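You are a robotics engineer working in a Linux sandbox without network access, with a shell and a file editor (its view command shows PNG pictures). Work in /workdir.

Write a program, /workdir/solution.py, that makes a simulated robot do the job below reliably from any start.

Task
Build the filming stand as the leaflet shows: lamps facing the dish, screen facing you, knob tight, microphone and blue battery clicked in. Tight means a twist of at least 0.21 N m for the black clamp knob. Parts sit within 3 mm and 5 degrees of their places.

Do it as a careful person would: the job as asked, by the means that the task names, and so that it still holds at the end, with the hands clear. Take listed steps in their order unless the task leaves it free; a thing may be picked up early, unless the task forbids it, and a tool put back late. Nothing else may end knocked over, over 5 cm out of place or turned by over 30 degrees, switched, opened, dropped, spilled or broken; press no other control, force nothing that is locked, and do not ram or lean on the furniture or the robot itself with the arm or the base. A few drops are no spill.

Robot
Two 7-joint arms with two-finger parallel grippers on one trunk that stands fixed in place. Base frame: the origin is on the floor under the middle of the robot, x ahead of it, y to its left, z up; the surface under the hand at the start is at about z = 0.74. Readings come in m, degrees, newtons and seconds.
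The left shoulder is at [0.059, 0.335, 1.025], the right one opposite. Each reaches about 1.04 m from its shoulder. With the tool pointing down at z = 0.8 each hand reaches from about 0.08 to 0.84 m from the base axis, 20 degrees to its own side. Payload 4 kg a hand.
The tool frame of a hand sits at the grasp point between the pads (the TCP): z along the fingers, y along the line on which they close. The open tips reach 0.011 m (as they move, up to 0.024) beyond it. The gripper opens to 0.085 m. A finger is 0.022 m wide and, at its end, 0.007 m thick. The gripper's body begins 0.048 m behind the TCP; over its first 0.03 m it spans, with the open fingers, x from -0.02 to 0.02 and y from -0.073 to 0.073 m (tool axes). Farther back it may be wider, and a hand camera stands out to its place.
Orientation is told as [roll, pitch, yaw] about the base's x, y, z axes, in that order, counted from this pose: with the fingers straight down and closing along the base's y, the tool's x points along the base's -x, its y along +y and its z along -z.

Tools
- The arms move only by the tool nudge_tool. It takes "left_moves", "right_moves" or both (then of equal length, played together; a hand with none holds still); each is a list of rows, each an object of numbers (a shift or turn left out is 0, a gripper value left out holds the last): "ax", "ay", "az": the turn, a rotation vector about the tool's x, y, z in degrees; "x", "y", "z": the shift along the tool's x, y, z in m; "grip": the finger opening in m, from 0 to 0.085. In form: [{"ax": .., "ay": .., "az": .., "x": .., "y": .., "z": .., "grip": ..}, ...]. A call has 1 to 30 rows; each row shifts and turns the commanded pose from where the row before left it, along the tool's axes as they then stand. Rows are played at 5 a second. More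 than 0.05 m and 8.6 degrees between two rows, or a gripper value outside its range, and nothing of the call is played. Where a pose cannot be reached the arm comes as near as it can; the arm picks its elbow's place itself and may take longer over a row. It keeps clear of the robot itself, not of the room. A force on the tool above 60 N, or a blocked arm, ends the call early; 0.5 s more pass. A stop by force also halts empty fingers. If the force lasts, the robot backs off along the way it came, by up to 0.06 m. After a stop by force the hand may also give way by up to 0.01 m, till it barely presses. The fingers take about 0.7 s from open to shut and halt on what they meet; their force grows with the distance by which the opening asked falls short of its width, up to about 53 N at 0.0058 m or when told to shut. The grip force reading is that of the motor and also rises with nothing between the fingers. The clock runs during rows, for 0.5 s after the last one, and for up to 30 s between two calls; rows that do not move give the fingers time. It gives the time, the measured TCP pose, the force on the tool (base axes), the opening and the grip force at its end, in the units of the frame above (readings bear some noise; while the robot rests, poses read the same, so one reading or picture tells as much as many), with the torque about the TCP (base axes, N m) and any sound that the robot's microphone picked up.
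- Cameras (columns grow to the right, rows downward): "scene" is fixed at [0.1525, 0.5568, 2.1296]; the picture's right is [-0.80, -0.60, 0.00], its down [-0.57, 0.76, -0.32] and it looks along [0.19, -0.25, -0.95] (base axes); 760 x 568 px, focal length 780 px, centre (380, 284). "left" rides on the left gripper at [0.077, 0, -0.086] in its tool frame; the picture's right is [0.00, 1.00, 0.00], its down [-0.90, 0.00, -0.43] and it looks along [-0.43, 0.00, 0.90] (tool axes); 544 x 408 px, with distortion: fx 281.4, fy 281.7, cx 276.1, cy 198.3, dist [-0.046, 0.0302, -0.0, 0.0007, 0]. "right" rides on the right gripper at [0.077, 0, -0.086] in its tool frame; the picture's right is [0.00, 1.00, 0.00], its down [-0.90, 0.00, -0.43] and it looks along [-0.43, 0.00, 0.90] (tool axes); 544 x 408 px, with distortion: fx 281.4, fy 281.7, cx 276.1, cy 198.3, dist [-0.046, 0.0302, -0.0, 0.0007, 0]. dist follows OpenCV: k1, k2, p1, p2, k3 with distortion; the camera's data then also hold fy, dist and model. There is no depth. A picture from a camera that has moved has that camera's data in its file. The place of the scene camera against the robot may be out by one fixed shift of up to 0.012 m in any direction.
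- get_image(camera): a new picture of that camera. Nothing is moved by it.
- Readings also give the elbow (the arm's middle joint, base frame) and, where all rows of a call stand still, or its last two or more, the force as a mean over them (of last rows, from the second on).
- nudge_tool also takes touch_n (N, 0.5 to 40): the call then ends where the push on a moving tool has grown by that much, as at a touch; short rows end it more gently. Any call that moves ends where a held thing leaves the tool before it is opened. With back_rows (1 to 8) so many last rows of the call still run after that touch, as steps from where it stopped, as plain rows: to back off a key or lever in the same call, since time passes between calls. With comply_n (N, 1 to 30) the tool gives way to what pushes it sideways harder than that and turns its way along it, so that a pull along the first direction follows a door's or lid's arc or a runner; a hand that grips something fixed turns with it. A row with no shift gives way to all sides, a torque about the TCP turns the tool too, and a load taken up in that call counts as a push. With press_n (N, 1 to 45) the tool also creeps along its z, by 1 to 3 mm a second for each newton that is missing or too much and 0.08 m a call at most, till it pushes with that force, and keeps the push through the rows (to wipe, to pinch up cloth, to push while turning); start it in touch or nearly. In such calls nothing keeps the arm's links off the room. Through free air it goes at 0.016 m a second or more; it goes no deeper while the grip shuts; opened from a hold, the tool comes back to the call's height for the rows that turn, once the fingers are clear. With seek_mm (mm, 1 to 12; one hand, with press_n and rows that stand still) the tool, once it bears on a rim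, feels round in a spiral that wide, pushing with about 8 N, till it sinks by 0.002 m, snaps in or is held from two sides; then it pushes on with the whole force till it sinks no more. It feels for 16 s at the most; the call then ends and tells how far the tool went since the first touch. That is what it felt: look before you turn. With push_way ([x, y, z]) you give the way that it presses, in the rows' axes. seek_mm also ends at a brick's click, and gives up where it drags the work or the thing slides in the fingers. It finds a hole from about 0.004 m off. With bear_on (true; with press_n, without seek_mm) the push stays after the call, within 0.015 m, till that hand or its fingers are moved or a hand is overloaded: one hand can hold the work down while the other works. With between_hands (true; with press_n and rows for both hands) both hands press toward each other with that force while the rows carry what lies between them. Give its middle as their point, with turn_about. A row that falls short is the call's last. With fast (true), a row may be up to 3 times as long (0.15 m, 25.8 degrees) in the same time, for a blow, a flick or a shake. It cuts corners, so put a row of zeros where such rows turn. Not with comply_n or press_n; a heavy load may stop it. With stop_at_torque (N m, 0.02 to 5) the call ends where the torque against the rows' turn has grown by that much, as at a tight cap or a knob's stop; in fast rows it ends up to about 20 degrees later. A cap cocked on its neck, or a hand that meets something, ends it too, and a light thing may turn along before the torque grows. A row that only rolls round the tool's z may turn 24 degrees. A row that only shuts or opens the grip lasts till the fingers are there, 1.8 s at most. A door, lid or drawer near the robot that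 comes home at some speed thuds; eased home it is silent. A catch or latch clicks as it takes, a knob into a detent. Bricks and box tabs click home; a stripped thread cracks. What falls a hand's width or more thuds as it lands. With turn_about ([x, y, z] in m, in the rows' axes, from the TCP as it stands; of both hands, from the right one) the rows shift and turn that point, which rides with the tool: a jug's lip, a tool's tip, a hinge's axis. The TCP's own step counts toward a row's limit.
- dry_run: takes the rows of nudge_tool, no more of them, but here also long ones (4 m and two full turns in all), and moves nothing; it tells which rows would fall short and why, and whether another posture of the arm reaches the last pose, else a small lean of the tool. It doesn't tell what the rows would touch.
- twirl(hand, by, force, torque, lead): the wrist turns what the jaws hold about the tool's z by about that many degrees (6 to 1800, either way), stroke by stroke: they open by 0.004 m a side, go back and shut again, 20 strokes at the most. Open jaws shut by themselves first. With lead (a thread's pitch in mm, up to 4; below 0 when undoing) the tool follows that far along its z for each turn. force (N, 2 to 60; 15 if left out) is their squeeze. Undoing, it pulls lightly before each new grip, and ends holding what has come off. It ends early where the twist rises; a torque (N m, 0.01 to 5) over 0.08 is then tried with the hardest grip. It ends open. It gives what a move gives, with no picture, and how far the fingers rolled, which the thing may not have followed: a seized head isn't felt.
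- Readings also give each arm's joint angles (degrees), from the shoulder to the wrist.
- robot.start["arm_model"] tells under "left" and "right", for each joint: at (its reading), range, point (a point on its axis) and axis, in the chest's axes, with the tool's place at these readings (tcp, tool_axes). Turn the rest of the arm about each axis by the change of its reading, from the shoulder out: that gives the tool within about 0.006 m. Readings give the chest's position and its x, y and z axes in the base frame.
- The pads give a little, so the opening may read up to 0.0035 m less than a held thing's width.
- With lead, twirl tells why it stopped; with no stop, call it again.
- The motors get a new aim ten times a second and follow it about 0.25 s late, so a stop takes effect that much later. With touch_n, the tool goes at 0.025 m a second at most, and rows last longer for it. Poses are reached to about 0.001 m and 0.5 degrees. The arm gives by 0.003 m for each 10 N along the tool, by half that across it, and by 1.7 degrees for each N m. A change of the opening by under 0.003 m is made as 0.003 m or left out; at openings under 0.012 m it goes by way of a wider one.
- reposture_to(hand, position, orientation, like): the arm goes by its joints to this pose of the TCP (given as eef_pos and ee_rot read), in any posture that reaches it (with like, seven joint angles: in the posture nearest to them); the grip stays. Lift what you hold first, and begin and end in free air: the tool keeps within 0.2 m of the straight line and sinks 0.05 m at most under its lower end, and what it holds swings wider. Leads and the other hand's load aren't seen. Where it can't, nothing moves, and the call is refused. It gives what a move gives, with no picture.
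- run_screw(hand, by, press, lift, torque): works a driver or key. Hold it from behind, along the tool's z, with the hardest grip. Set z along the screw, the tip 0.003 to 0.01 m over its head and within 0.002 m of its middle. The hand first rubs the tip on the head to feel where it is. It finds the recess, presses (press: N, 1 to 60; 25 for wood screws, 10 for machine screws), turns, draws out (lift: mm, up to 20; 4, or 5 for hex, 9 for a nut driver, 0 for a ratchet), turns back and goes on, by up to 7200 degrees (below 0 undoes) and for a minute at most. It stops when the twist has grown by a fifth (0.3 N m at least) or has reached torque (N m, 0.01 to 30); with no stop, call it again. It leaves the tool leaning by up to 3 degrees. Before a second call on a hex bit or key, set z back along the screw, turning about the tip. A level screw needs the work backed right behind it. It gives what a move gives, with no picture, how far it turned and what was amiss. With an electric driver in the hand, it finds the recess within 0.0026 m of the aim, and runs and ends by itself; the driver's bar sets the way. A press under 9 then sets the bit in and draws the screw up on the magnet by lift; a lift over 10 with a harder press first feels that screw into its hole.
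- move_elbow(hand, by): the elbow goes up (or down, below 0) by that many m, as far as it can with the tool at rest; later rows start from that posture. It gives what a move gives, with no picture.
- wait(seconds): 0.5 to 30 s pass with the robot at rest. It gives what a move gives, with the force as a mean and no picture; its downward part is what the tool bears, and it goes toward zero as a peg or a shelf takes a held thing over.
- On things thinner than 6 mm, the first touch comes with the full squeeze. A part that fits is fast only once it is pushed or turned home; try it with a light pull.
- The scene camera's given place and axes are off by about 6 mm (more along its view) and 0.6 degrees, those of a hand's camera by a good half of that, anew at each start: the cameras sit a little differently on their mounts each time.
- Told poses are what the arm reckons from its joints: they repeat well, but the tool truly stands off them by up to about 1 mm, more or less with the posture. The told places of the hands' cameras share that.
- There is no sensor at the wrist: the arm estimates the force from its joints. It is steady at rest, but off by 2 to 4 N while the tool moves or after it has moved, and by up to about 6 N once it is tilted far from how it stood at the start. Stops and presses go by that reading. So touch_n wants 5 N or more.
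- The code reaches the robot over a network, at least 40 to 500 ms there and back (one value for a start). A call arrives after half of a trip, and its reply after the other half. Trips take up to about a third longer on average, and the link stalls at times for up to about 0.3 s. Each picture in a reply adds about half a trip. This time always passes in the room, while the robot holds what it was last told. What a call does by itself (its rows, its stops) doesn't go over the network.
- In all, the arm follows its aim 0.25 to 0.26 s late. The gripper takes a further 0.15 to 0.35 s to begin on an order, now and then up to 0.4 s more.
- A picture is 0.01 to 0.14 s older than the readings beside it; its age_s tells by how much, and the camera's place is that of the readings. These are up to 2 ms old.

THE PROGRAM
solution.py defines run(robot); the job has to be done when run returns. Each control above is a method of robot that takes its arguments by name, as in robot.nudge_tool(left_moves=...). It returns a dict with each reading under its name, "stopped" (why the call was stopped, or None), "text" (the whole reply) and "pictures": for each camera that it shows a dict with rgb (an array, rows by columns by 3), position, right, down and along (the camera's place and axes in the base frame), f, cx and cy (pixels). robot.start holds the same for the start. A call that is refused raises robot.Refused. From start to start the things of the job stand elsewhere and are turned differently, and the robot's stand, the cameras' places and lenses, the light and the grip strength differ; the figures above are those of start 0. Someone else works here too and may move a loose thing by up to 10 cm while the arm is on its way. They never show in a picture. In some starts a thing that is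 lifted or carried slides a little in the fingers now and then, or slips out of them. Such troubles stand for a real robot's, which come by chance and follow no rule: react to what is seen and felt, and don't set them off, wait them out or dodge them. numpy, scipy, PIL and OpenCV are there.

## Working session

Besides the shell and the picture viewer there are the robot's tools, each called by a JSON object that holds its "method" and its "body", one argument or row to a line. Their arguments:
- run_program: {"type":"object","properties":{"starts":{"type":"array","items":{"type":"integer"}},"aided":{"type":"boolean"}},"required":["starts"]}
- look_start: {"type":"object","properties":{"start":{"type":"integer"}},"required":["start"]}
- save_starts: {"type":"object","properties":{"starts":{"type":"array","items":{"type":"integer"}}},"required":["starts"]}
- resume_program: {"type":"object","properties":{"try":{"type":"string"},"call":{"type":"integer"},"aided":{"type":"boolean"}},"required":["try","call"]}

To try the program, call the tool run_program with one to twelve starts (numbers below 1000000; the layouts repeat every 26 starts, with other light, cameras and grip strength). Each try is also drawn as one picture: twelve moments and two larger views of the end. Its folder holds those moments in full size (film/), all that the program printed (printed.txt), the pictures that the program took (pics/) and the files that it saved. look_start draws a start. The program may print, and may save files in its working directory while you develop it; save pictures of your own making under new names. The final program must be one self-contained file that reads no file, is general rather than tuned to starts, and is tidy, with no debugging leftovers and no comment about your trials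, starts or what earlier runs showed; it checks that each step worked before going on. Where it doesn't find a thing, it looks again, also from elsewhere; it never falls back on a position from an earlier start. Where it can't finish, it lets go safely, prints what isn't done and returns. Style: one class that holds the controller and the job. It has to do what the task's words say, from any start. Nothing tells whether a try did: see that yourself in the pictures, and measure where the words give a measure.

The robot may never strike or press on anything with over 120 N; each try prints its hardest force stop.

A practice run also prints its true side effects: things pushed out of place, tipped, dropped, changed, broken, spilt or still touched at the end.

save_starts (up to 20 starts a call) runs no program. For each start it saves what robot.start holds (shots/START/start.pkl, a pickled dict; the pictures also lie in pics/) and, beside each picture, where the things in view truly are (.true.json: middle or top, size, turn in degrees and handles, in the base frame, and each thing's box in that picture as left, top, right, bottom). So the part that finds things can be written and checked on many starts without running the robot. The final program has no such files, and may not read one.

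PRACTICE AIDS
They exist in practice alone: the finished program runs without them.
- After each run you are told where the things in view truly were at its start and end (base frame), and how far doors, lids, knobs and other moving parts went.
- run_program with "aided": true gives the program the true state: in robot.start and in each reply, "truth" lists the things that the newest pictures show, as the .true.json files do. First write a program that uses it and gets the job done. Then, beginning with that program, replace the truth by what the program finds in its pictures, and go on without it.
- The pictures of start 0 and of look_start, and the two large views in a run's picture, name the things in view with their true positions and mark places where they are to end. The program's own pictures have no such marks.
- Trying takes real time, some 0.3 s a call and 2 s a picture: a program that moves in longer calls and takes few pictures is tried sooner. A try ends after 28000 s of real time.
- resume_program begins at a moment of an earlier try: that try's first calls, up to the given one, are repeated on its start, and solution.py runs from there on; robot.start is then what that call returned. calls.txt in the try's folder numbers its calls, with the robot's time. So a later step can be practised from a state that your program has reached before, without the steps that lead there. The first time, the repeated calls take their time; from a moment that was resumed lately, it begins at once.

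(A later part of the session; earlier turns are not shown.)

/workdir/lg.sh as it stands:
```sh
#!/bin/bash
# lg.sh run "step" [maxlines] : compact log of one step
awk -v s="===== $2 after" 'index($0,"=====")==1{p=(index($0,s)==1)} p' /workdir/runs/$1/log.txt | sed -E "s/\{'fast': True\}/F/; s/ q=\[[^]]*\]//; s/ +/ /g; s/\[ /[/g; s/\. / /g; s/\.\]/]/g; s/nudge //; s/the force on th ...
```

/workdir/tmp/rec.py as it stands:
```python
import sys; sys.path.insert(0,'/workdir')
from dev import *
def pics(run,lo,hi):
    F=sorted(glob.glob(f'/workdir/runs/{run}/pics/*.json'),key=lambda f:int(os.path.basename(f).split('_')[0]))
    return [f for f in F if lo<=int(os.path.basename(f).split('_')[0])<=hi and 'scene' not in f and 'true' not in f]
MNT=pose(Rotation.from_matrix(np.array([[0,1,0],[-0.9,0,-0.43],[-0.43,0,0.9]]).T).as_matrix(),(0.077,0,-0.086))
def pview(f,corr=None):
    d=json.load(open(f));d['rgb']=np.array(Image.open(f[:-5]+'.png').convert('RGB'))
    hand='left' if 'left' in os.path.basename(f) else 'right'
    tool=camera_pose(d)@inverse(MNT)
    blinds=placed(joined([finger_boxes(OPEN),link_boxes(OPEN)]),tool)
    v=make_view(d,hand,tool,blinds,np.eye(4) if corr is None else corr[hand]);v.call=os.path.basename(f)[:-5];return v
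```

```bash
cd /workdir && grep STAGED runs/048_*/log.txt | cut -c1-220; grep "leant" runs/048_*/log.txt | cut -c1-250; python tmp/ln2.py 048; cat harness.py
```

```text
runs/048_start157/log.txt:STAGED dish [354.2 344.  749.9][-0.2  0.  36.3] off 1.7 calls 135 144 cpu 3
runs/048_start157/log.txt:STAGED left stalk [388.4 402.8 750.2][  0.    0.  -93.7] off 0.9 calls 233 249 cpu 13
runs/048_start157/log.txt:STAGED right lamp [ 363.2 -288.6  750. ][  0.1  -0.1 162.4] off 1.6 calls 328 337 cpu 4
runs/048_start157/log.txt:STAGED boom [425.2 490.2 750.4][  0.1   0.3 154.3] off 1.5 calls 502 511 cpu 4
runs/048_start157/log.txt:STAGED microphone [387.7 -94.3 758.7][ 89.9  30.1 -59.9] off 10.2 calls 583 602 cpu 4
runs/048_start161/log.txt:STAGED left stalk [532.9 361.  749.9][  0.1  -0.2 -29.2] off 2.0 calls 205 215 cpu 6
runs/048_start161/log.txt:STAGED right lamp battery [ 499.8 -266.4  790.1][-180.     0.1  -90. ] off 0.7 calls 388 398 cpu 2
runs/048_start161/log.txt:STAGED column [504.  388.7 750. ][-0.2  0.1 59.1] off 5.5 calls 434 449 cpu 15
runs/048_start161/log.txt:STAGED camera [516.8 409.6 769.7][ 90.   -0.6 -33.2] off 2.1 calls 640 649 cpu 3
runs/048_start167/log.txt:STAGED power bank [393.9 509.7 750. ][ 0.1  0.1 42.8] off 1.6 calls 134 144 cpu 2
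runs/048_start167/log.txt:STAGED left stalk [ 495.5 -210.2  759. ][-90.   89.8  59.7] off 3.9 calls 191 201 cpu 3
runs/048_start167/log.txt:STAGED right stalk [ 465.3 -165.6  757.2][-90.  -89.9 119.7] off 0.6 calls 239 249 cpu 3
runs/048_start167/log.txt:STAGED column [573.3 450.5 750.4][  0.    0.1 119.5] off 1.4 calls 451 467 cpu 21
runs/048_start167/log.txt:STAGED camera [ 444.8 -197.5  777.7][ 25.4 -89.7  94.7] off 2.1 calls 631 647 cpu 4
runs/048_start179/log.txt:STAGED left stalk [ 514.4 -248.3  758.3][  0.   89.9 -89.8] off 12.1 calls 233 250 cpu 4
runs/048_start179/log.txt:STAGED right stalk [625.9 286.6 840.4][179.9   0.   13. ] off 2.6 calls 300 309 cpu 5
runs/048_start179/log.txt:STAGED left lamp [ 573.3 -353.5  750.1][ 0.1  0.1 27.5] off 0.8 calls 344 353 cpu 3
runs/048_start179/log.txt:STAGED microphone [ 534.1 -434.   759.9][  90.   -89.9 -134.4] off 1.1 calls 621 630 cpu 2
runs/048_start29/log.txt:STAGED power bank [ 632.8 -202.6  760.2][-89.6  -0.1  60.3] off 1.4 calls 271 282 cpu 2
runs/048_start29/log.txt:STAGED left stalk [572.7 299.5 750.3][ -0.2   0.2 -58.7] off 1.4 calls 330 346 cpu 10
runs/048_start29/log.txt:STAGED right stalk [ 558.4 -159.1  757.2][ -90.    89.9 -119.9] off 4.1 calls 392 401 cpu 3
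runs/048_start29/log.txt:STAGED left lamp [571.7 274.9 777.8][ 161.6   89.7 -108.1] off 1.5 calls 460 469 cpu 7
runs/048_start29/log.txt:STAGED column [459.4 -76.4 759.5][ 33.7  89.6 -26.5] off 6.0 calls 688 704 cpu 5
runs/048_start33/log.txt:STAGED left stalk [543.1 249.7 750.3][  0.   -0.1 -90. ] off 1.7 calls 206 222 cpu 8
runs/048_start33/log.txt:STAGED right stalk [633.1 340.5 749.8][   0.2    0.  -120.2] off 1.2 calls 255 264 cpu 7
runs/048_start33/log.txt:STAGED right lamp battery [613.3 322.8 764.9][ 104.5  -89.6 -164.5] off 0.9 calls 425 435 cpu 3
runs/048_start33/log.txt:STAGED column [573.3 400.5 752.1][   0.1    0.2 -120.4] off 4.5 calls 484 500 cpu 12
runs/048_start33/log.txt:STAGED microphone [ 580.7 -239.7  759. ][-90.    0.3 150.1] off 0.9 calls 633 642 cpu 3
runs/048_start55/log.txt:STAGED right stalk [633.3 419.7 750.1][  0.2  -0.2 -59.2] off 1.1 calls 224 233 cpu 7
runs/048_start55/log.txt:STAGED boom [573.3 450.2 749.9][ 0.2  0.1 15.7] off 1.3 calls 425 434 cpu 4
runs/048_start62/log.txt:STAGED left stalk [ 411.4 -417.6  757.4][ 180.    89.9 -150. ] off 0.8 calls 223 232 cpu 3
runs/048_start62/log.txt:STAGED right stalk [420.2 208.7 757.2][89.8  0.  30. ] off 2.4 calls 281 290 cpu 4
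runs/048_start62/log.txt:STAGED left lamp [ 515.8 -218.   752.7][ 0.3  0.1 34.9] off 3.1 calls 338 348 cpu 4
runs/048_start62/log.txt:STAGED column [502.6 202.  750.3][ 0.2  0.1 29.2] off 2.3 calls 544 559 cpu 12
runs/048_start62/log.txt:STAGED windshield [ 481.8 -337.2  749.6][ 0.  -0.2 98.5] off 3.4 calls 774 783 cpu 2
runs/048_start70/log.txt:STAGED left stalk [583.5 370.1 750. ][ -0.2  -0.1 -60.6] off 2.1 calls 234 249 cpu 10
runs/048_start70/log.txt:STAGED right stalk [ 491.6 -174.3  756.7][-90.   89.7 180. ] off 2.5 calls 292 307 cpu 4
runs/048_start70/log.txt:STAGED column [ 491.2 -403.2  760.3][ 90.  -89.8 179.8] off 0.9 calls 503 520 cpu 4
runs/048_start73/log.txt:STAGED right stalk [533.1 371.4 750. ][  0.2   0.2 -90.6] off 1.6 calls 193 202 cpu 3
runs/048_start73/log.txt:STAGED left lamp [ 502.8 -308.6  749.9][ 0.   0.1 -3. ] off 1.2 calls 238 248 cpu 3
runs/048_start73/log.txt:STAGED column [532.9 310.9 750.3][  0.   -0.1 149. ] off 2.0 calls 420 429 cpu 4
runs/048_start73/log.txt:STAGED knob [442.4 310.7 749.9][  -0.1   -0.  -167.3] off 2.0 calls 536 546 cpu 3
runs/048_start73/log.txt:STAGED microphone [ 473.9 -158.2  758.4][-90.1  30.1 179.2] off 3.8 calls 586 595 cpu 3
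6669
elbow-mast [(0.07, 1), (0.1, 2), (0.13, 30), (0.16, 35), (0.2, 62), (0.25, 140)]
swivel [(30, 503), (40, 265), (50, 126), (60, 21), (70, 5), (80, 3)]
('048_start33', 694, 'left') look_across [ -58  -41  -81  133 -107   19 -100] 12. -55. -30. 53 53 [ -97   97 1338] [ 182  115 1196]
('048_start73', 717, 'right') look_across [-52 -36 -88 113 -17  33   1] 25. 35. -135. 93 48 [-104 -138 1361] [ 169  -18 1264]
('048_start62', 361, 'left') look_across [ -67  -29 -105  127   -9   19  -39] 0. 35. 180. 102 33 [ -34  142 1389] [ 199   75 1189]
('048_start157', 608, 'left') reach_round [  92   63   23   78   25   60 -125] 0. 45. -149. 118 19 [  52  -45 1213] [ 160 -237  988]
('048_start157', 607, 'left') reach_round [  92   62   23   78   25   60 -124] 0. 45. -149. 118 19 [  52  -42 1220] [ 160 -238  998]
('048_start157', 609, 'left') reach_round [  92   62   24   78   25   61 -124] 0. 45. -149. 118 20 [  52  -42 1220] [ 165 -237 1000]
('048_start157', 610, 'left') reach_round [  92   60   24   78   25   62 -123] 0. 45. -149. 118 20 [  53  -35 1233] [ 165 -237 1020]
('048_start157', 606, 'left') reach_round [  92   59   23   78   25   62 -123] 0. 45. -149. 118 19 [  53  -31 1239] [ 160 -238 1028]
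('048_start157', 604, 'left') reach_round [  92   59   23   78   26   62 -123] 0. 45. -150. 118 19 [  53  -31 1239] [ 160 -238 1028]
('048_start73', 727, 'right') unwind [-47 -33 -80 105 -13  44   1] 25. 35. -135. 121 48 [-107 -165 1374] [ 168  -21 1331]
('048_start73', 739, 'right') unwind [-47 -33 -80 105 -13  44   1] 25. 35. -135. 121 48 [-107 -165 1374] [ 168  -21 1331]
('048_start73', 735, 'right') unwind [-47 -33 -80 105 -13  44   1] 25. 35. -135. 121 48 [-107 -165 1374] [ 168  -21 1331]
('048_start73', 728, 'right') unwind [-47 -33 -80 105 -13  44   1] 25. 35. -135. 121 48 [-107 -165 1374] [ 168  -21 1331]
('048_start73', 737, 'right') unwind [-47 -33 -80 105 -13  44   1] 25. 35. -135. 121 48 [-107 -165 1374] [ 168  -21 1331]
('048_start73', 741, 'right') unwind [-47 -33 -80 105 -13  44   1] 25. 35. -135. 121 48 [-107 -165 1374] [ 168  -21 1331]
('048_start73', 738, 'right') unwind [-47 -33 -80 105 -13  44   1] 25. 35. -135. 121 48 [-107 -165 1374] [ 168  -21 1331]
('048_start179', 777, 'right') check_stand [ -36   71 -116   99   70   76  129] 25. -25. 15. 686 98 [ 371 -574 1167] [ 459 -296 1285]
('048_start70', 308, 'right') reach_round [ 75  90  94  82 -46  88 -82] 0. 45. 90. 247 93 [ 180   73 1018] [ 492   35 1033]
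('048_start33', 696, 'left') unwind [ 92 -55  55 130  84  49 135] 11. -55. -29. 643 81 [  79  671 1270] [ 264  416 1271]
('048_start157', 600, 'right') look_closer [-35  73 -90 107  55  67 127] 25. 5. 15. 689 79 [ 381 -569 1154] [ 480 -271 1133]
('048_start179', 184, 'left') pass_over [-61  80 -75 118  14  10 124] -64. 39. 43. 725 73 [ 251  696 1104] [ 422  448 1013]
('048_start33', 764, 'right') pass_over [-46  66 -83  98  35  32  69] 34. 45. -67. 684 70 [ 317 -612 1201] [ 521 -377 1155]
bearing  n  min gap  n<0.13
20 355 273 0 [('reach_round', 83), ('line_up', 55), ('pass_over', 46), ('press_in', 38), ('find_furniture', 29)]
25 657 181 0 [('press_in', 146), ('line_up', 134), ('reach_round', 116), ('look_across', 52), ('see_seated', 43)]
30 526 242 0 [('press_in', 150), ('line_up', 127), ('reach_round', 55), ('look_across', 47), ('see_seated', 37)]
35 381 136 0 [('press_in', 127), ('line_up', 110), ('look_across', 45), ('see_seated', 27), ('reach_round', 17)]
40 346 230 0 [('press_in', 120), ('line_up', 88), ('push_home', 31), ('look_across', 30), ('see_seated', 25)]
45 194 190 0 [('press_in', 64), ('line_up', 38), ('look_across', 25), ('reach_round', 24), ('see_seated', 13)]
50 173 155 0 [('press_in', 41), ('look_across', 34), ('reach_round', 32), ('line_up', 29), ('see_seated', 14)]
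55 99 144 0 [('look_across', 35), ('reach_round', 12), ('line_up', 11), ('check_stand', 11), ('put_down', 9)]
60 30 53 2 [('look_across', 17), ('reach_round', 7), ('check_stand', 4), ('unwind', 2)]
65 3 205 0 [('look_across', 2), ('unwind', 1)]
70 21 93 21 [('unwind', 20), ('look_across', 1)]
75 7 118 7 [('reach_round', 6), ('unwind', 1)]
Counter({'unwind': 23, 'look_across': 20, 'reach_round': 9, 'find_again': 4, 'line_up': 3, 'put_down': 1, 'see_seated': 1, 'look_closer': 1}) Counter({'unwind': 21, 'reach_round': 6, 'look_across': 4, 'look_closer': 1})
pred gap: n, min real, 5% real
80 1 369 369 369
120 4 118 121 149
140 3 162 168 189
160 3 144 152 184
180 10 53 173 200
200 8 155 184 221
220 4 230 233 245
240 7 158 187 242
260 12 155 166 235
280 12 102 164 293


# ===== development harness (never part of the final file) =====
import os, pickle, time, traceback, io, json, warnings
warnings.filterwarnings('ignore')
np.set_printoptions(precision=2, suppress=True, linewidth=200)
_LOG = open('log.txt', 'w', buffering=1); _DEPTH = [0]; _B = [None]; _T0 = time.time(); _print = print; _TROUBLES = []
os.makedirs('ov', exist_ok=True)
def _log(*a): _print(' ' * _DEPTH[0] + ' '.join(str(x) for x in a), file=_LOG)
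def print(*a):
    _log('!!', *a); _TROUBLES.append(' '.join(map(str, a)))
def _show(t): return 'None' if t is None else f"{np.round(t[:3,3]*1000,1)}{np.round(Rotation.from_matrix(t[:3,:3]).as_euler('xyz',degrees=True),1)}"
def _diff(a, b):
    d = inverse(a) @ b; return f"{np.round(d[:3,3]*1000,1)}{np.round(np.degrees(rotation_vector(d[:3,:3])),1)}"
def _kind(shape): return next((k for k, v in SHAPES.items() if v is shape), '?')
class _Pickler(pickle.Pickler):
    def persistent_id(self, o): return _kind(o) if isinstance(o, Record) and hasattr(o, 'skin_paints') else None
class _Unpickler(pickle.Unpickler):
    def persistent_load(self, k): return SHAPES[k]
class _Logged:
    def __init__(s, robot, n): s.r, s.start, s.Refused, s.n, s.truth, s.clock = robot, robot.start, robot.Refused, n, None, 0
    def __getattr__(s, name):
        def call(**k):
            s.n += 1
            try: R = getattr(s.r, name)(**k)
            except s.r.Refused as e:
                _log(f'#{s.n} {name} REFUSED', e); raise
            if name == 'get_image':
                s.truth = R.get('truth'); return R
            h = k.get('hand') or ('left' if 'left_moves' in k else 'right'); rows = k.get(h + '_moves', [])
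            opts = {a: (np.round(b, 2).tolist() if isinstance(b, list) else b) for a, b in k.items() if not a.endswith('_moves') and a != 'hand' and b is not False}
            extra = '|'.join(l for l in R['text'].split('\n') if not l.startswith(('left_', 'right_', 'chest', 'clock', 'stopped', 'stops so', 'left joints', 'right joints')))
            s.clock = R['clock']
            _log(f"#{s.n} t={R['clock']:.0f} {name[:5]} {h[0]} n={len(rows)} {opts or ''} p={np.round(np.array(R[h+'_eef_pos'])*1000,1)} r={np.round(R[h+'_ee_rot'])} F={np.array(R[h+'_wrist_force'])} w={R[h+'_width']*1000:.1f} g={R[h+'_grasp_force']:.0f} q={np.round(R[h+'_joint angles']).astype(int)}",
                 ('STOP ' + R['stopped'][:150]) if R['stopped'] else '', extra[:200])
            return R
        return call
def _brief(x):
    if isinstance(x, Record):
        if hasattr(x, 'name'): return x.name
        if hasattr(x, 'kind'): return x.kind + '@' + _show(x.pose)
        if hasattr(x, 'second'): return f'plan(cost={x.cost:.1f} {x.hand} {_brief(x.grasp)} second={_brief(x.second)})'
        if hasattr(x, 'shut') and x.pose.ndim == 2: return f'grasp({_show(x.pose)} w={x.width*1000:.0f} c={x.cost:.1f})'
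        if hasattr(x, 'evidence'): return f"found({_show(x.pose)} due={x.due:.0f} e={x.edges:.2f} c={x.colours:.2f} lead={getattr(x,'lead',9):.2f})"
        return '.'
    if isinstance(x, np.ndarray): return _show(x) if x.shape == (4, 4) else str(x.round(3)) if x.size < 8 else f'[{len(x)}]'
    if isinstance(x, (list, tuple)): return '(' + ' '.join(map(_brief, x)) + ')' if len(x) < 4 else f'[{len(x)}]'
    return f'{x:.4f}' if isinstance(x, float) else str(x)[:30]
def _traced(name):
    f = getattr(StandBuilder, name)
    def g(self, *a, **k):
        _log(f'> {name}', *map(_brief, a)); _DEPTH[0] += 1; t = time.process_time()
        try: out = f(self, *a, **k)
        finally: _DEPTH[0] -= 1
        if out is not None or time.process_time() - t > 3: _log(f'< {name} cpu={time.process_time()-t:.1f}', _brief(out))
        return out
    setattr(StandBuilder, name, g)
for _n in ('find_everything find_furniture find_parts find_in look_closer find_again find_base_again plan_transfer plan_passing reach_round carry_base look_across find_placed check_stand pass_over put_down set_aside '
           'free_hand place_base plan_base insert line_up press_in tighten push_home see_seated unwind inspect').split():
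    if hasattr(StandBuilder, _n): _traced(_n)
def _tile(view, shape, t, others, size=300):
    px = project(view, apply(t, shape.corners))[0].clip(0, view.size); c = (px.min(0) + px.max(0)) / 2
    r = min(max((px.max(0) - px.min(0)).max() / 2 * 1.3, 40), 272); z = size / (2 * r); off = c - r
    img = cv2.warpAffine(view.image, np.array([[z, 0, (-off[0] + 0.5) * z - 0.5], [0, z, (-off[1] + 0.5) * z - 0.5]]), (size, size), flags=cv2.INTER_CUBIC).clip(0, 255).astype(np.uint8)
    idx, w = visible_edges(view, shape, t, others); P = apply(t, shape.points[idx]); T = shape.tangents[idx] @ t[:3, :3].T * shape.lengths[idx][:, None] * 0.2
    for p, q in zip(*[(project(view, P + s * T)[0] - off + 0.5) * z - 0.5 for s in (-1, 1)]): cv2.line(img, tuple((p * 16).astype(int)), tuple((q * 16).astype(int)), (0, 255, 0), 1, cv2.LINE_AA, 4)
    return np.ascontiguousarray(img[::-1, ::-1])
_COUNT = [0]
def _note(tag, shape, t0, found, views, known, **more):
    _COUNT[0] += 1; n = _B[0].robot.n; name = f'ov/{n:04d}_{_COUNT[0]:03d}_{tag}_{_kind(shape).replace(" ","")}'
    _log(f'~ {name[3:]} d={_diff(t0, found.pose)} due={found.due:.0f} e={found.edges:.2f} c={found.colours:.2f}')
    img = np.hstack([_tile(v, shape, found.pose, known) for v in views[:3]]); cv2.putText(img, name[3:], (2, 12), 0, 0.42, (255, 255, 0)); cv2.imwrite(name + '.jpg', img[..., ::-1], [1, 92])
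    with open(name + '.pkl', 'wb') as f: _Pickler(f).dump(dict(shape=shape, t=t0, pose=found.pose, views=[v.call for v in views], known=known, **more))
_refitted = refitted
def refitted(shape, t, views, known, *a, **k):
    found = _refitted(shape, t, views, known, *a, **k)
    import sys; _note(sys._getframe(1).f_code.co_name, shape, t, found, views, known, args=a, kw=k); return found
_seated_fit = StandBuilder.seated_fit
def _seated_fit2(self, part, step, views):
    found = _seated_fit(self, part, step, views)
    if views: _note('seated', part.shape, self.seat_of(step), found, views, self.known(part))
    return found
StandBuilder.seated_fit = _seated_fit2
_view_of = StandBuilder.view_of
def _view_of2(self, hand, picture):
    v = _view_of(self, hand, picture); v.call = f'{self.robot.n:04d}_{hand}'
    with open(f'ov/v{v.call}.pkl', 'wb') as f: pickle.dump(dict(picture=picture, hand=hand, tool=v.tool, blinds=v.blinds, correction=self.corrections[hand], truth=self.robot.truth), f)
    return v
StandBuilder.view_of = _view_of2
_persist = StandBuilder.persist
def _persist2(self, name, *a, **k):
    state = {k: v for k, v in vars(self).items() if k != 'robot'}; state['readings'] = {k: v for k, v in self.readings.items() if k != 'pictures'}
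    with open(f'ck_{name.replace(" ", "_")}.pkl', 'wb') as f: _Pickler(f).dump((self.robot.n, state))
    _log(f'===== {name} after call {self.robot.n} t={self.robot.clock:.0f} real={time.time()-_T0:.0f}')
    if name == _STOP: raise KeyboardInterrupt
    out = _persist(self, name, *a, **k)
    return out
StandBuilder.persist = _persist2
def run(robot):
    logged = _Logged(robot, 0)
    if _RESUME: logged.start = pickle.load(open('/workdir/shots/0/start.pkl', 'rb'))
    b = _B[0] = StandBuilder(logged)
    if _RESUME:
        b.robot.n, state = _Unpickler(open(_RESUME, 'rb')).load(); vars(b).update(state); StandBuilder.find_everything = lambda self: None; StandBuilder.place_base = (lambda self: None) if 'ck_base' not in _RESUME else StandBuilder.place_base
        fresh = vars(b.add_part('card', None)); b.parts.pop()
        for p in b.parts: vars(p).update({k: v for k, v in fresh.items() if not hasattr(p, k)})
    try: b.run()
    except KeyboardInterrupt: pass
    except Exception: _log(traceback.format_exc()); _TROUBLES.append(traceback.format_exc()[-600:])
    with open('ck_end.pkl', 'wb') as f: _Pickler(f).dump((b.robot.n, {k: v for k, v in vars(b).items() if k not in ('robot', 'readings')}))
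    _print('\n'.join(t[:600 if 'Traceback' in t or 'File' in t else 110] for t in _TROUBLES[:5] + _TROUBLES[5:][-2:]))
    _print(f'troubles={len(_TROUBLES)} calls={b.robot.n} t={b.robot.clock:.0f} real={time.time()-_T0:.0f} cpu={time.process_time():.0f}')
```

```bash
cd /workdir && cat dev.py; cat tmp/ln2.py; cat tmp/ed.py; cat stage.py
```

```text
import pickle,sys,time,glob,json,os
for f in sorted(glob.glob(os.environ.get('SRC','/workdir/src')+'/*.py')): exec(compile(open(f).read(),f,'exec'))
from PIL import Image
np.set_printoptions(precision=2,suppress=True,linewidth=150)
def show(t): return 'None' if t is None else f"{np.round(t[:3,3]*1000,1)} {np.round(Rotation.from_matrix(t[:3,:3]).as_euler('xyz',degrees=True),1)}"
def diff(a,b):
    d=inverse(a)@b; return f"{np.round(d[:3,3]*1000,1)}{np.round(np.degrees(rotation_vector(d[:3,:3])),1)}"
def brief(x): return 'None' if x is None else f"{show(x.pose)} due={x.due:.0f} e={x.edges:.2f} c={x.colours:.2f} ev={x.evidence:.0f} lead={getattr(x,'lead',9):.2f}"
class Unp(pickle.Unpickler):
    def persistent_load(self,k): return SHAPES[k]
def load(p): return Unp(open(p,'rb')).load()
def rundir(run): return run if '/' in run else '/workdir/runs/'+run
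def state(run,name='base'):
    st=Record(**load(f'{rundir(run)}/ck_{name}.pkl')[1]);fresh=vars(StandBuilder.add_part(Record(parts=[]),'card',None))
    for p in st.parts: vars(p).update({k:v for k,v in fresh.items() if not hasattr(p,k)})
    return st
def view(run,call,corr=None):
    e=pickle.load(open(glob.glob(f'{rundir(run)}/ov/v{call}*.pkl')[0],'rb'));v=make_view(e['picture'],e['hand'],e['tool'],e['blinds'],corr[e['hand']] if corr else e['correction']);v.call=call;v.truth=e['truth'];return v
def views(run,lo=0,hi=9999,corr=None): return [view(run,os.path.basename(f)[1:-4],corr) for f in sorted(glob.glob(f'{rundir(run)}/ov/v*.pkl')) if lo<=int(os.path.basename(f)[1:5])<=hi]
def case(run,key):
    c=Record(**load(glob.glob(f'{rundir(run)}/ov/{key}*.pkl')[0]));c.views=[view(run,k) for k in c.views];return c
def draw(img,view,shape,t,others=(),col=(0,255,0),z=1,off=(0,0)):
    idx,w=visible_edges(view,shape,t,others)
    P=apply(t,shape.points[idx]);T=shape.tangents[idx]@t[:3,:3].T*shape.lengths[idx][:,None]*0.22
    a=(project(view,P-T)[0]-off+0.5)*z-0.5;b=(project(view,P+T)[0]-off+0.5)*z-0.5
    for p,q in zip(a,b): cv2.line(img,tuple((p*16).astype(int)),tuple((q*16).astype(int)),col,1,cv2.LINE_AA,4)
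def tile(view,items,size=380,zoom=1.0,full=False,bare=False,gamma=1):
    if full:
        img=view.image.clip(0,255).astype(np.uint8).copy();z=1;off=np.zeros(2)
    else:
        sh,t=items[0];px=project(view,apply(t,sh.corners))[0].clip(0,view.size);c=(px.min(0)+px.max(0))/2;r=min(max((px.max(0)-px.min(0)).max()/2*1.15/zoom,20),272);z=size/(2*r);off=c-r
        M=np.array([[z,0,(-off[0]+0.5)*z-0.5],[0,z,(-off[1]+0.5)*z-0.5]])
        img=cv2.warpAffine(view.image,M,(size,size),flags=cv2.INTER_CUBIC).clip(0,255).astype(np.uint8)
    if gamma!=1: img=(255*(img/255)**gamma).astype(np.uint8)
    for k,(sh,t) in enumerate([] if bare else items): draw(img,view,sh,t,items[:k]+items[k+1:],z=z,off=off,col=(0,255,0) if k==0 or full else (0,200,255))
    return np.ascontiguousarray(img[::-1,::-1])
def save(T,nc=4,name='/workdir/tmp/m.png'):
    T=list(T)
    while len(T)%nc:T.append(T[0]*0)
    Image.fromarray(np.vstack([np.hstack(T[i:i+nc]) for i in range(0,len(T),nc)])).save(name)
def items(st,*without): return [(t.shape,t.pose) for t in [*st.furniture.values(),*st.parts] if t.pose is not None and t.kind not in without]
NAMES={'camera stand base':'base','small tasting dish':'dish','white reflector card':'card','blue monitor':'monitor','white power bank':'power bank','square column':'column','red boom':'boom','small black camera':'camera','orange windshield':'windshield','lamp stalk':'stalk','grey lamp head':'head','yellow lamp battery':'yellow battery','lamp diffuser':'diffuser'}
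def truths(s):
    seen={}
    for f in glob.glob(f'/workdir/shots/{s%26}/pics/*.true.json'):
        for t in json.load(open(f))['things']:
            if t['name'] in NAMES: seen[(NAMES[t['name']],tuple(t['centre']))]=dict(t,kind=NAMES[t['name']])
    return list(seen.values())
from rec import *
import re
rows=[]
for d in sorted(sum([glob.glob(f'/workdir/runs/{p}_*') for p in sys.argv[1:]],[])):
    if not os.path.exists(d+'/ck_base.pkl'): continue
    st=state(d,'base');ctx=''
    for l in open(d+'/log.txt'):
        if l.strip().startswith('>'): ctx=l.split()[1]
        m=re.search(r'#(\d+) t=\d+ \w+ ([lr]) n=.*?r=\[([^]]*)\].* q=\[([^]]*)\]',l)
        if m:
            h={'l':'left','r':'right'}[m.group(2)];q=np.array(m.group(4).split(),float);rows.append((d[14:],int(m.group(1)),h,q,ctx,st.arms[h],m.group(3)))
print(len(rows))
R=[]
for run,n,h,q,ctx,arm,r in rows:
    T,P,_=forward(arm,q[None]);e=P[0,3]
    gap=np.linalg.norm(np.maximum(np.abs(e[:2]-(-0.11,0))-0.045,0))
    R.append((gap,elbow_swivel(arm,q),e,P[0,5]))
G=np.array([r[0] for r in R]);print('elbow-mast',[(x,int((G<x).sum())) for x in (0.07,0.1,0.13,0.16,0.2,0.25)])
S=np.array([r[1] for r in R]);print('swivel',[(x,int((S>x).sum())) for x in (30,40,50,60,70,80)])
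for k in list(np.argsort(G)[:16])+list(np.argsort(-S)[:6]): print(rows[k][:3],rows[k][4],rows[k][3].astype(int),' '.join(rows[k][6].split()),round(G[k]*1000),round(S[k]),(R[k][2]*1000).astype(int),(R[k][3]*1000).astype(int))
W=np.array([r[3]*(1,SIDE[x[2]],1) for r,x in zip(R,rows)]);off=W-(0.059,0.335,1.025);B=np.degrees(np.arctan2(-off[:,1],off[:,0]))
C=np.array([x[4] for x in rows])
from collections import Counter
print('bearing  n  min gap  n<0.13')
for a in range(20,90,5):
    m=(B>=a)&(B<a+5)
    if m.any(): print(a,m.sum(),round(G[m].min()*1000),(G[m]<0.13).sum(),Counter(C[m].tolist()).most_common(5))
print(Counter(C[G<0.2].tolist()),Counter(C[G<0.15].tolist()))
last={};PG=[]
for k,(run,n,h,q,ctx,arm,r) in enumerate(rows):
    p=last.get((run,h));last[run,h]=q
    if p is not None and B[k]>50 and np.abs(p-q).max()>30:
        T=forward(arm,np.array([p,q]))[0];best=None
        for far in (False,True):
            tr=followed(arm,p,straight_way(T[0],T[1],0.05,15,far))
            if tr is not None and (best is None or np.abs(tr[-1]-q).max()<np.abs(best-q).max()): best=tr[-1]
        if best is not None:
            e=forward(arm,best[None])[1][0,3];PG.append((np.linalg.norm(np.maximum(np.abs(e[:2]-(-0.11,0))-0.045,0)),G[k],B[k]))
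PG=np.array(PG);print('pred gap: n, min real, 5% real')
for a in range(60,300,20):
    m=(PG[:,0]*1000>=a)&(PG[:,0]*1000<a+20)
    if m.any(): print(a,m.sum(),round(PG[m,1].min()*1000),round(np.percentile(PG[m,1],10)*1000),round(np.median(PG[m,1])*1000))
import re
def sub(f,a,b,n=1):
    p='/workdir/src/'+f if '/' not in f else f; s=open(p).read()
    assert s.count(a)>=1,('missing',a[:80])
    assert n==0 or s.count(a)==n,('count',s.count(a),a[:80])
    open(p,'w').write(s.replace(a,b))
def redef(f,name,text):
    """replace a function/method by name (text includes its def line)"""
    p='/workdir/src/'+f; s=open(p).read()
    m=re.search(r'^( *)(@[^\n]*\n *)?def '+name+r'\(',s,re.M); assert m,name
    ind=len(m.group(1)); rest=s[m.end():]
    e=re.search(r'\n+(?= {0,%d}[^ \n)])'%ind,rest)
    end=m.end()+(e.start() if e else len(rest.rstrip('\n')))
    if not text: 
        open(p,'w').write(s[:m.start()].rstrip('\n')+s[end:]); return
    open(p,'w').write(s[:m.start()]+text.strip('\n')+s[end:])


# ===== practice only: sets parts down at odd places and lets the search find them without being told where =====
_fit_part = StandBuilder.fit_part; _STAGED = set()
def _fit_part2(self, step):
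    if step.name not in _STAGED:
        _STAGED.add(step.name); rng = np.random.default_rng(int(abs(self.corrections['left'][0, 3]) * 1e9) + len(_STAGED))
        if rng.random() < (0.8 if step.kind in ('stalk', 'column') else 0.3 if step.kind in DARK_KINDS else 0.08):
            part = self.parts_for(step)[0]; real = part.pose
            if rng.random() < 0.35 and step.kind != 'dish': part.pose = pose(turn(EX, 90) @ real[:3, :3], real[:3, 3])
            goals, costs = self.spare_places(part, 400); part.pose = real
            pick = rng.permutation(len(goals))[:12]; goals = goals[pick]
            flat = np.ptp(apply(goals[0], part.shape.corners)[:, 2]) < 10 * np.ptp(part.shape.corners, axis=0).min()
            plan = flat and self.plan_transfer(part, goals, np.zeros(len(goals)))
            if plan:
                hand = self.fetch(part, plan); self.put_down(hand, plan.goal); there = part.pose; self.rest(hand)
                part.pose = shifted(pose(real[:3, :3], there[:3, 3]), [*rng.uniform(-0.07, 0.07, 2), 0.1])
                first = self.robot.n; t0 = time.process_time()
                with open(f'ov/stage_{step.name.replace(" ", "_")}.pkl', 'wb') as f: _Pickler(f).dump(dict(first=first, kind=part.kind, there=there, guess=part.pose, known=self.known(part), edge=self.edge, area=self.work_area()))
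                try: self.find_again(part)
                finally:
                    off = None if part.pose is None else round(1000 * pose_distances(part.shape, part.pose[None], there)[0], 1)
                    _log('STAGED', step.name, _show(there), 'off', off, 'calls', first, self.robot.n, 'cpu', round(time.process_time() - t0))
                if step.kind == 'column':
                    first = self.robot.n; self.survey(25); _log('SURVEY', first, self.robot.n)
    return _fit_part(self, step)
StandBuilder.fit_part = _fit_part2
```

```bash
cd /workdir && W=200 ./lg.sh 048_start29 'blue battery' 150 | grep -v "see_stand_base" | tail -130
```

```text
#936 r n=3 p=[560.5 -256.7 805.3] r=[0 0 -164] F=[0.6 0.7 0.5] w=23.9 g=41 
> pass_over right plan(cost=6.5 right grasp([0 20.7 27 ][90 -90 0] w=24 c=1.2) second=grasp([0 0 -16.1][0 0 0] w=10 c=0.8))
 #937 r n=16 p=[555.8 -140.5 980.7] r=[-22 -36 98] F=[-2.1 3.4 -2.8] w=23.9 g=42 
 #938 l n=12 F p=[550 -46.3 1027.1] r=[52 18 175] F=[-1.3 -1.8 0.4] w=85.3 g=0 
 ~ 0940_251_see_held_bluebattery d=[0 0.9 0.2][-1.8 0 0 ] due=196 e=0.76 c=0.46
 ~ 0940_252_fit_across_bluebattery d=[0.2 0.7 0 ][0.3 0.2 0 ] due=77 e=0.50 c=0.89
 ~ 0940_253_fit_across_bluebattery d=[0.2 0.7 0 ][0.3 0.2 0 ] due=77 e=0.50 c=0.89
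 #941 l n=3 p=[550.4 -43.8 1023.8] r=[54 18 175] F=[0 -2 0.2] w=23.9 g=0 
 #942 l n=16 {t8} p=[557.5 -93.8 989 ] r=[53 18 175] F=[0.5 -4.8 0.3] w=23.9 g=0 
 #943 l n=2 p=[556.7 -94.4 989 ] r=[53 18 175] F=[-1.2 -4.9 0.7] w=10.1 g=42 
 #944 r n=2 p=[555.9 -140.3 980.3] r=[-22 -36 98] F=[-1.6 1.8 -1 ] w=37.6 g=0 
 #945 r n=7 p=[537.6 -176.7 1025.2] r=[-22 -36 98] F=[-1.3 1.4 -1 ] w=37.6 g=0 
 #946 r n=13 F p=[411.7 -458.3 1068.7] r=[0 0 -90] F=[0.6 0.5 0.8] w=37.6 g=0 
 #947 move_ r n=0 {'by': 0.3} p=[411.6 -457.9 1068.4] r=[0 0 -90] F=[0.3 0.7 0.2] w=37.6 g=0 right hand out of reach, approached as far as the arm can: row 1
> insert left blue battery [517 76.1 966.1][179.9 0.3 89.3]
 > line_up left blue battery [517 76.1 966.1][179.9 0.3 89.3]
 #948 l n=19 p=[515.8 61.4 1014.8] r=[0 0 -90] F=[0.1 0.2 -1.5] w=10.1 g=42 
 #949 move_ l n=0 {'by': 0.3} p=[516.1 61.2 1015 ] r=[0 0 -90] F=[0.2 -2.3 -1.6] w=10.1 g=42 left hand out of reach, approached as far as the arm can: row 1
 ~ 0950_255_see_stand_camera d=[0.6 0.7 0.1][0.1 0.1 0.3] due=416 e=0.66 c=0.87
 ~ 0950_256_see_held_bluebattery d=[0.6 0 0.2][0 1.5 0 ] due=140 e=0.51 c=0.61
 #951 l n=2 p=[515.8 75.3 1014.7] r=[0 -2 -91] F=[0.5 0.3 0.2] w=10.1 g=42 
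 #952 l n=3 {t8} p=[516.2 74.9 1006.7] r=[0 -2 -91] F=[0.1 0.3 0.3] w=10.1 g=42 
 ~ 0953_258_see_stand_camera d=[0 0.2 0.1][0.1 0.1 0.1] due=330 e=0.70 c=0.90
 > look_across left blue battery
 #954 r n=2 p=[411.6 -458.1 1068.2] r=[0 0 -90] F=[0.4 0.5 0.5] w=85.3 g=0 
 #955 r n=10 F p=[417.5 37.4 1106.2] r=[12 -40 0] F=[-1.1 0.2 -1.3] w=85.3 g=0 
 #957 r n=10 F p=[411.8 -458.3 1071.1] r=[0 0 -90] F=[0.3 0.1 1.3] w=85.3 g=0 
 ~ 0957_259_look_across_camera d=[0.9 1 0.1][0 0 0] due=303 e=0.58 c=0.87
 < look_across cpu=0.2 (.)
 ~ 0957_260_see_held_bluebattery d=[0.1 0 2.2][0.1 -1 0 ] due=238 e=0.68 c=0.81
 #958 l n=2 p=[516.1 75.8 1006.3] r=[0 -1 -90] F=[0.1 -2.8 0.7] w=10.1 g=42 
 < line_up cpu=1.1 [516.3 75.1 983.4][179.8 1 89.6]
 > press_in left blue battery [516.3 75.1 983.4][179.8 1 89.6] [0 0.01 1 ] 0.0000
 #959 l n=7 {t6} p=[516.2 74.9 1002.4] r=[0 -1 -90] F=[0.9 0.2 0.6] w=10.1 g=42 STOP stopped in row 4 (left hand): touch; the commanded pose now lies on the row's line, as far along as th 
 #960 l n=1 {'press_n': 10, 'seek_mm': 3, 'push_way': [0.01, 0.0, 1.0]} p=[517.1 73.5 985 ] r=[0 -1 -90] F=[-1.3 1.9 6.9] w=10.1 g=42 the left tool went since the first touch: [0.0009, 0.0013, 0.0001]
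 #961 l n=5 p=[517.1 73.2 984.9] r=[0 -1 -90] F=[-3.4 2.4 12.2] w=10.1 g=42 
 #962 l n=6 p=[516.8 73 984.7] r=[0 -1 -90] F=[-4.7 3.2 18.6] w=10.1 g=42 
 #963 l n=6 p=[516.3 72.9 984.5] r=[1 -1 -90] F=[-6.2 3.8 24.8] w=10.1 g=42 
 #964 l n=6 p=[516.2 72.7 984.3] r=[1 -1 -90] F=[-9.6 4.6 32.7] w=10.1 g=42 
 #965 l n=6 p=[515.8 72.4 983.7] r=[1 -1 -90] F=[-11.3 5.3 38.9] w=10.1 g=42 
 #966 l n=5 p=[515.3 72.3 983.2] r=[1 -2 -90] F=[-12 5.2 45.3] w=10.1 g=42 
 #967 l n=10 p=[516.1 72.3 983.9] r=[1 -2 -90] F=[-7.1 2.8 27 ] w=10.1 g=41 
 < press_in cpu=0.1 True
#968 l n=2 p=[516.9 73 984.9] r=[1 -2 -90] F=[0.7 -1.3 0.6] w=31.9 g=0 
#969 l n=3 p=[517.4 72.2 1007.9] r=[0 -1 -90] F=[0.7 0.9 0.2] w=31.5 g=0 
#970 l n=2 p=[516.8 73 1025.1] r=[1 -1 -90] F=[0.2 0.5 -1.3] w=31.5 g=0 
> see_seated left blue battery@[516.3 72.5 966.5][179.3 1.1 89.7] blue battery
 #971 l n=2 p=[516.7 72.9 1024.8] r=[1 -1 -90] F=[0.4 0.4 -1.4] w=85.3 g=0 
 ~ 0972_262_see_stand_camera d=[1.2 1 0.1][0.1 0.6 0.3] due=373 e=0.64 c=0.81
 ~ 0972_263_seated_bluebattery d=[0.3 0.1 0.3][0.1 3.2 0.2] due=83 e=0.58 c=0.97
< see_seated cpu=0.3 0.0003
> push_home blue battery@[517.4 73.9 932.2][0.1 3.4 -90.4] blue battery
 #973 l n=2 p=[516.7 72.9 1024.8] r=[1 -1 -90] F=[0.4 0.3 -1.3] w=0.0 g=34 
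 #974 l n=3 F p=[517.6 72 1015.1] r=[0 0 -90] F=[0.7 1 1.4] w=0.0 g=34 
 #975 l n=2 p=[517.5 72.2 1000.3] r=[0 0 -90] F=[0.3 -1.3 0.9] w=0.0 g=34 
 #976 l n=5 {t10} p=[517.4 72.4 991.9] r=[0 0 -90] F=[0.1 0.3 1.1] w=0.0 g=32 STOP stopped in row 5 (left hand): touch; the commanded pose now lies on the row's line, as far along as th 
 #977 l n=6 p=[517.1 72.1 991.6] r=[0 0 -90] F=[-1.8 0.9 7.6] w=0.0 g=32 
 #978 l n=6 p=[516.9 72 991.4] r=[0 0 -90] F=[-4.6 1.3 15.6] w=0.0 g=32 
 #979 l n=6 p=[516.1 71.4 991 ] r=[0 0 -90] F=[-6.7 2.2 25 ] w=0.0 g=32 
 #980 l n=6 p=[515.7 71.1 990.8] r=[0 0 -90] F=[-8.2 2.8 31 ] w=0.0 g=32 
 #981 l n=6 p=[515.7 71.2 990.5] r=[1 0 -90] F=[-11.3 3.5 39.1] w=0.0 g=32 
 #982 l n=5 p=[515.4 71 990.2] r=[1 0 -90] F=[-12.8 4.1 45.3] w=0.0 g=32 
 #983 l n=10 p=[516.2 71.3 990.9] r=[0 0 -90] F=[-6.9 2.3 26.5] w=0.0 g=32 
 #984 l n=5 p=[517.5 71.9 1018.9] r=[0 0 -90] F=[0.2 -1.4 0.4] w=0.0 g=34 
 #985 l n=3 p=[516.5 71.5 1036.2] r=[0 0 -90] F=[0 0.5 1.5] w=0.0 g=34 
< push_home cpu=0.1 (left 0.0008)
> see_seated left blue battery@[517.4 73.9 932.2][0.1 3.4 -90.4] blue battery
 #986 l n=2 p=[516.4 71.5 1036 ] r=[0 0 -90] F=[0.1 0.4 1.5] w=85.3 g=0 
 ~ 0987_265_see_stand_camera d=[0.2 0.2 0 ][0.1 0.5 0.1] due=385 e=0.66 c=0.83
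 ~ 0987_266_seated_bluebattery d=[0.2 0 0.3][0.2 0.2 0.1] due=77 e=0.68 c=0.97
< see_seated cpu=0.3 0.0003
!! blue battery: the blue battery did not click
> free_hand left
#988 l n=13 F p=[409.4 601.8 1067.6] r=[0 0 90] F=[0.1 0.9 0.3] w=85.3 g=0 
#989 move_ l n=0 {'by': 0.3} p=[409.6 601.9 1067.4] r=[0 0 90] F=[0.4 0.7 -3.5] w=85.3 g=0 left hand out of reach, approached as far as the arm can: row 1
> free_hand right
> plan_transfer blue battery@[517.6 72.7 965.9][180 0.9 -90 ]
 > plan_passing blue battery@[517.6 72.7 965.9][180 0.9 -90 ]  [1] [4]   .
 < plan_passing cpu=1.0 plan(cost=5.6 left grasp([0 0 -16.1][0 0 0] w=10 c=0.8) second=grasp([0 0 50.1][180 0 180] w=10 c=0.8))
< plan_transfer cpu=1.1 plan(cost=5.6 left grasp([0 0 -16.1][0 0 0] w=10 c=0.8) second=grasp([0 0 50.1][180 0 180] w=10 c=0.8))
> reach_round left blue battery@[517.6 72.7 965.9][180 0.9 -90 ] grasp([0 0 -16.1][0 0 0] w=10 c=0.8)
 #990 l n=10 F p=[517.9 73.7 1011.6] r=[0 -1 90] F=[0.1 0.8 0.9] w=85.3 g=0 
 ~ 0991_267_reach_round_bluebattery d=[-1.7 0.5 0 ][0.1 0.1 0.7] due=89 e=0.72 c=0.88
 #992 l n=3 p=[517 73.5 1011.8] r=[0 -1 91] F=[0.6 -1.2 0.1] w=31.9 g=0 
 #993 l n=8 {t8} p=[517.3 74.3 982.1] r=[0 -1 91] F=[1.3 0.7 -1.4] w=31.9 g=0 
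#994 l n=2 p=[517.2 74.3 982.1] r=[0 -1 91] F=[1 0.5 0.9] w=10.1 g=42 
#995 l n=4 p=[516.9 74.3 990.4] r=[0 -1 91] F=[-1 0.7 0.1] w=10.1 g=42 
#996 l n=4 p=[516.8 73.5 1017.6] r=[0 -1 91] F=[0.7 0.6 0.4] w=10.1 g=42 
#997 l n=3 p=[552.3 73.3 1017 ] r=[0 0 91] F=[0.8 -1.2 0.4] w=10.1 g=42 
> pass_over left plan(cost=5.6 left grasp([0 0 -16.1][0 0 0] w=10 c=0.8) second=grasp([0 0 50.1][180 0 180] w=10 c=0.8))
 #998 l n=18 p=[556.2 113.3 1041.5] r=[88 27 -176] F=[-1.6 -4.2 0.3] w=10.1 g=42 
 #999 move_ l n=0 {'by': 0.3} p=[556.4 112.8 1041.7] r=[88 27 -176] F=[-1 -1.9 0.9] w=10.1 g=42 left hand out of reach, approached as far as the arm can: row 1
 #1000 r n=17 F p=[567.9 -13.4 1036.7] r=[92 -27 4] F=[-2.2 0.8 -1.4] w=85.3 g=0 
 ~ 1002_268_see_held_bluebattery d=[0.1 0.1 0.1][0.1 0.8 0 ] due=124 e=0.58 c=0.45
 ~ 1002_269_fit_across_bluebattery d=[0.1 0 0 ][0.1 0.4 0 ] due=98 e=0.63 c=0.81
 ~ 1002_270_fit_across_bluebattery d=[0.1 0 0 ][0.1 0.4 0 ] due=98 e=0.63 c=0.81
 #1003 r n=3 p=[569.8 -12.4 1037 ] r=[93 -27 4] F=[-2.6 0.5 0.5] w=24.4 g=0 
 #1004 r n=16 {t8} p=[563.7 48.7 1038.7] r=[93 -27 5] F=[-1.9 0.4 0.3] w=24.4 g=0 
 #1005 r n=2 p=[563.7 48.4 1038.6] r=[92 -27 5] F=[-1.8 0.2 0.4] w=10.1 g=42 
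 #1006 l n=2 p=[556.4 112.9 1041.4] r=[87 27 -176] F=[-2.8 -3.4 1.6] w=23.5 g=0 
 #1007 l n=6 p=[550.4 172.8 1043.7] r=[87 27 -176] F=[-2.3 -4.6 0.5] w=23.5 g=0 
 #1008 l n=9 F p=[410.8 602.5 1069.8] r=[0 0 90] F=[0.2 0.9 0.6] w=23.5 g=0 
> insert right blue battery [517.6 73.4 931.9][0.1 0.6 -90.2]
 > line_up right blue battery [517.6 73.4 931.9][0.1 0.6 -90.2]
 #1009 r n=30 p=[519.1 57 1044.6] r=[-1 3 -98] F=[0.9 0.2 1.3] w=10.1 g=42 
 #1010 r n=5 p=[517.7 57.5 1015.6] r=[0 0 -90] F=[0 0.5 0.9] w=10.1 g=42 
 ~ 1011_272_see_stand_camera d=[0.1 0.1 0 ][0.2 0.4 0.1] due=499 e=0.69 c=0.67
 ~ 1011_273_see_held_bluebattery d=[-1.1 0 0.5][0 0.7 0 ] due=147 e=0.47 c=0.65
 #1012 r n=2 p=[516.9 72 1016 ] r=[0 0 -90] F=[0.6 0.4 0.6] w=10.1 g=42 
 #1013 r n=3 {t8} p=[517.4 72.2 1005.4] r=[0 0 -90] F=[-1.1 1.2 0 ] w=10.1 g=42 
 ~ 1014_275_see_stand_camera d=[0.5 0.1 0 ][0.1 0.2 0.1] due=343 e=0.75 c=0.78
 > look_across right blue battery
 #1015 l n=2 p=[410.8 602.4 1069.8] r=[0 0 90] F=[0.8 0.1 -1.4] w=85.3 g=0 
 #1016 l n=10 F p=[413.5 73.5 1105.6] r=[0 -40 0] F=[1.2 0.6 0.1] w=85.3 g=0 
 #1018 l n=10 F p=[411.3 601.7 1068.4] r=[0 0 90] F=[0.1 0 -1.3] w=85.3 g=0 
 ~ 1018_276_look_across_camera d=[0.4 0.4 0.1][0 0 0] due=230 e=0.64 c=0.88
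 < look_across cpu=0.3 (.)
 ~ 1018_277_see_held_bluebattery d=[1.1 0.2 -2 ][0.2 0.3 0.1] due=186 e=0.65 c=0.84
 #1019 r n=2 p=[516.7 74.1 1006.2] r=[0 -1 -90] F=[-1.1 0 0 ] w=10.1 g=42 
 < line_up cpu=1.1 [517 74.4 983.2][179.4 1 89.7]
 > press_in right blue battery [517 74.4 983.2][179.4 1 89.7] [0.01 0 1 ] 0.0000
 #1020 r n=7 {t6} p=[516.5 74.4 997.9] r=[1 -1 -90] F=[1.3 0.3 0.8] w=10.1 g=41 STOP stopped in row 5 (right hand): touch; the commanded pose now lies on the row's line, as far along as t 
 #1021 r n=1 {'press_n': 10, 'seek_mm': 3, 'push_way': [0.02, 0.0, 1.0]} p=[515.8 77.1 996.5] r=[1 -1 -90] F=[-2.9 -3.1 11 ] w=10.1 g=42 the right tool went since the first touch: [0.0004, 0.0027, 0.0
 #1022 r n=4 {t11} p=[515.6 77.5 991.9] r=[1 -1 -91] F=[0.7 -1 1.8] w=10.1 g=42 STOP stopped in row 4 (right hand): touch; the commanded pose now lies on the row's line, as far along as t 
 #1023 r n=6 p=[515.8 77.5 991.6] r=[1 -1 -91] F=[0.9 0.5 8.1] w=10.1 g=42 
 #1024 r n=6 p=[515.5 78 991.4] r=[1 -1 -91] F=[-3 -2.2 14.7] w=10.1 g=42 
 #1025 r n=6 p=[515.2 78.1 991.1] r=[1 -1 -91] F=[-4.9 -3.2 22.7] w=10.1 g=42 
 #1026 r n=6 p=[515 78.3 989.8] r=[1 -1 -91] F=[-5.8 -4.2 29 ] w=10.1 g=42 
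 #1027 r n=6 p=[515.3 78.7 988.4] r=[1 -1 -91] F=[-6.4 -4.6 34.1] w=10.1 g=41 
 #1028 r n=6 p=[515.1 78.8 988 ] r=[2 0 -91] F=[-7.8 -4.8 39.8] w=10.1 g=42 
```

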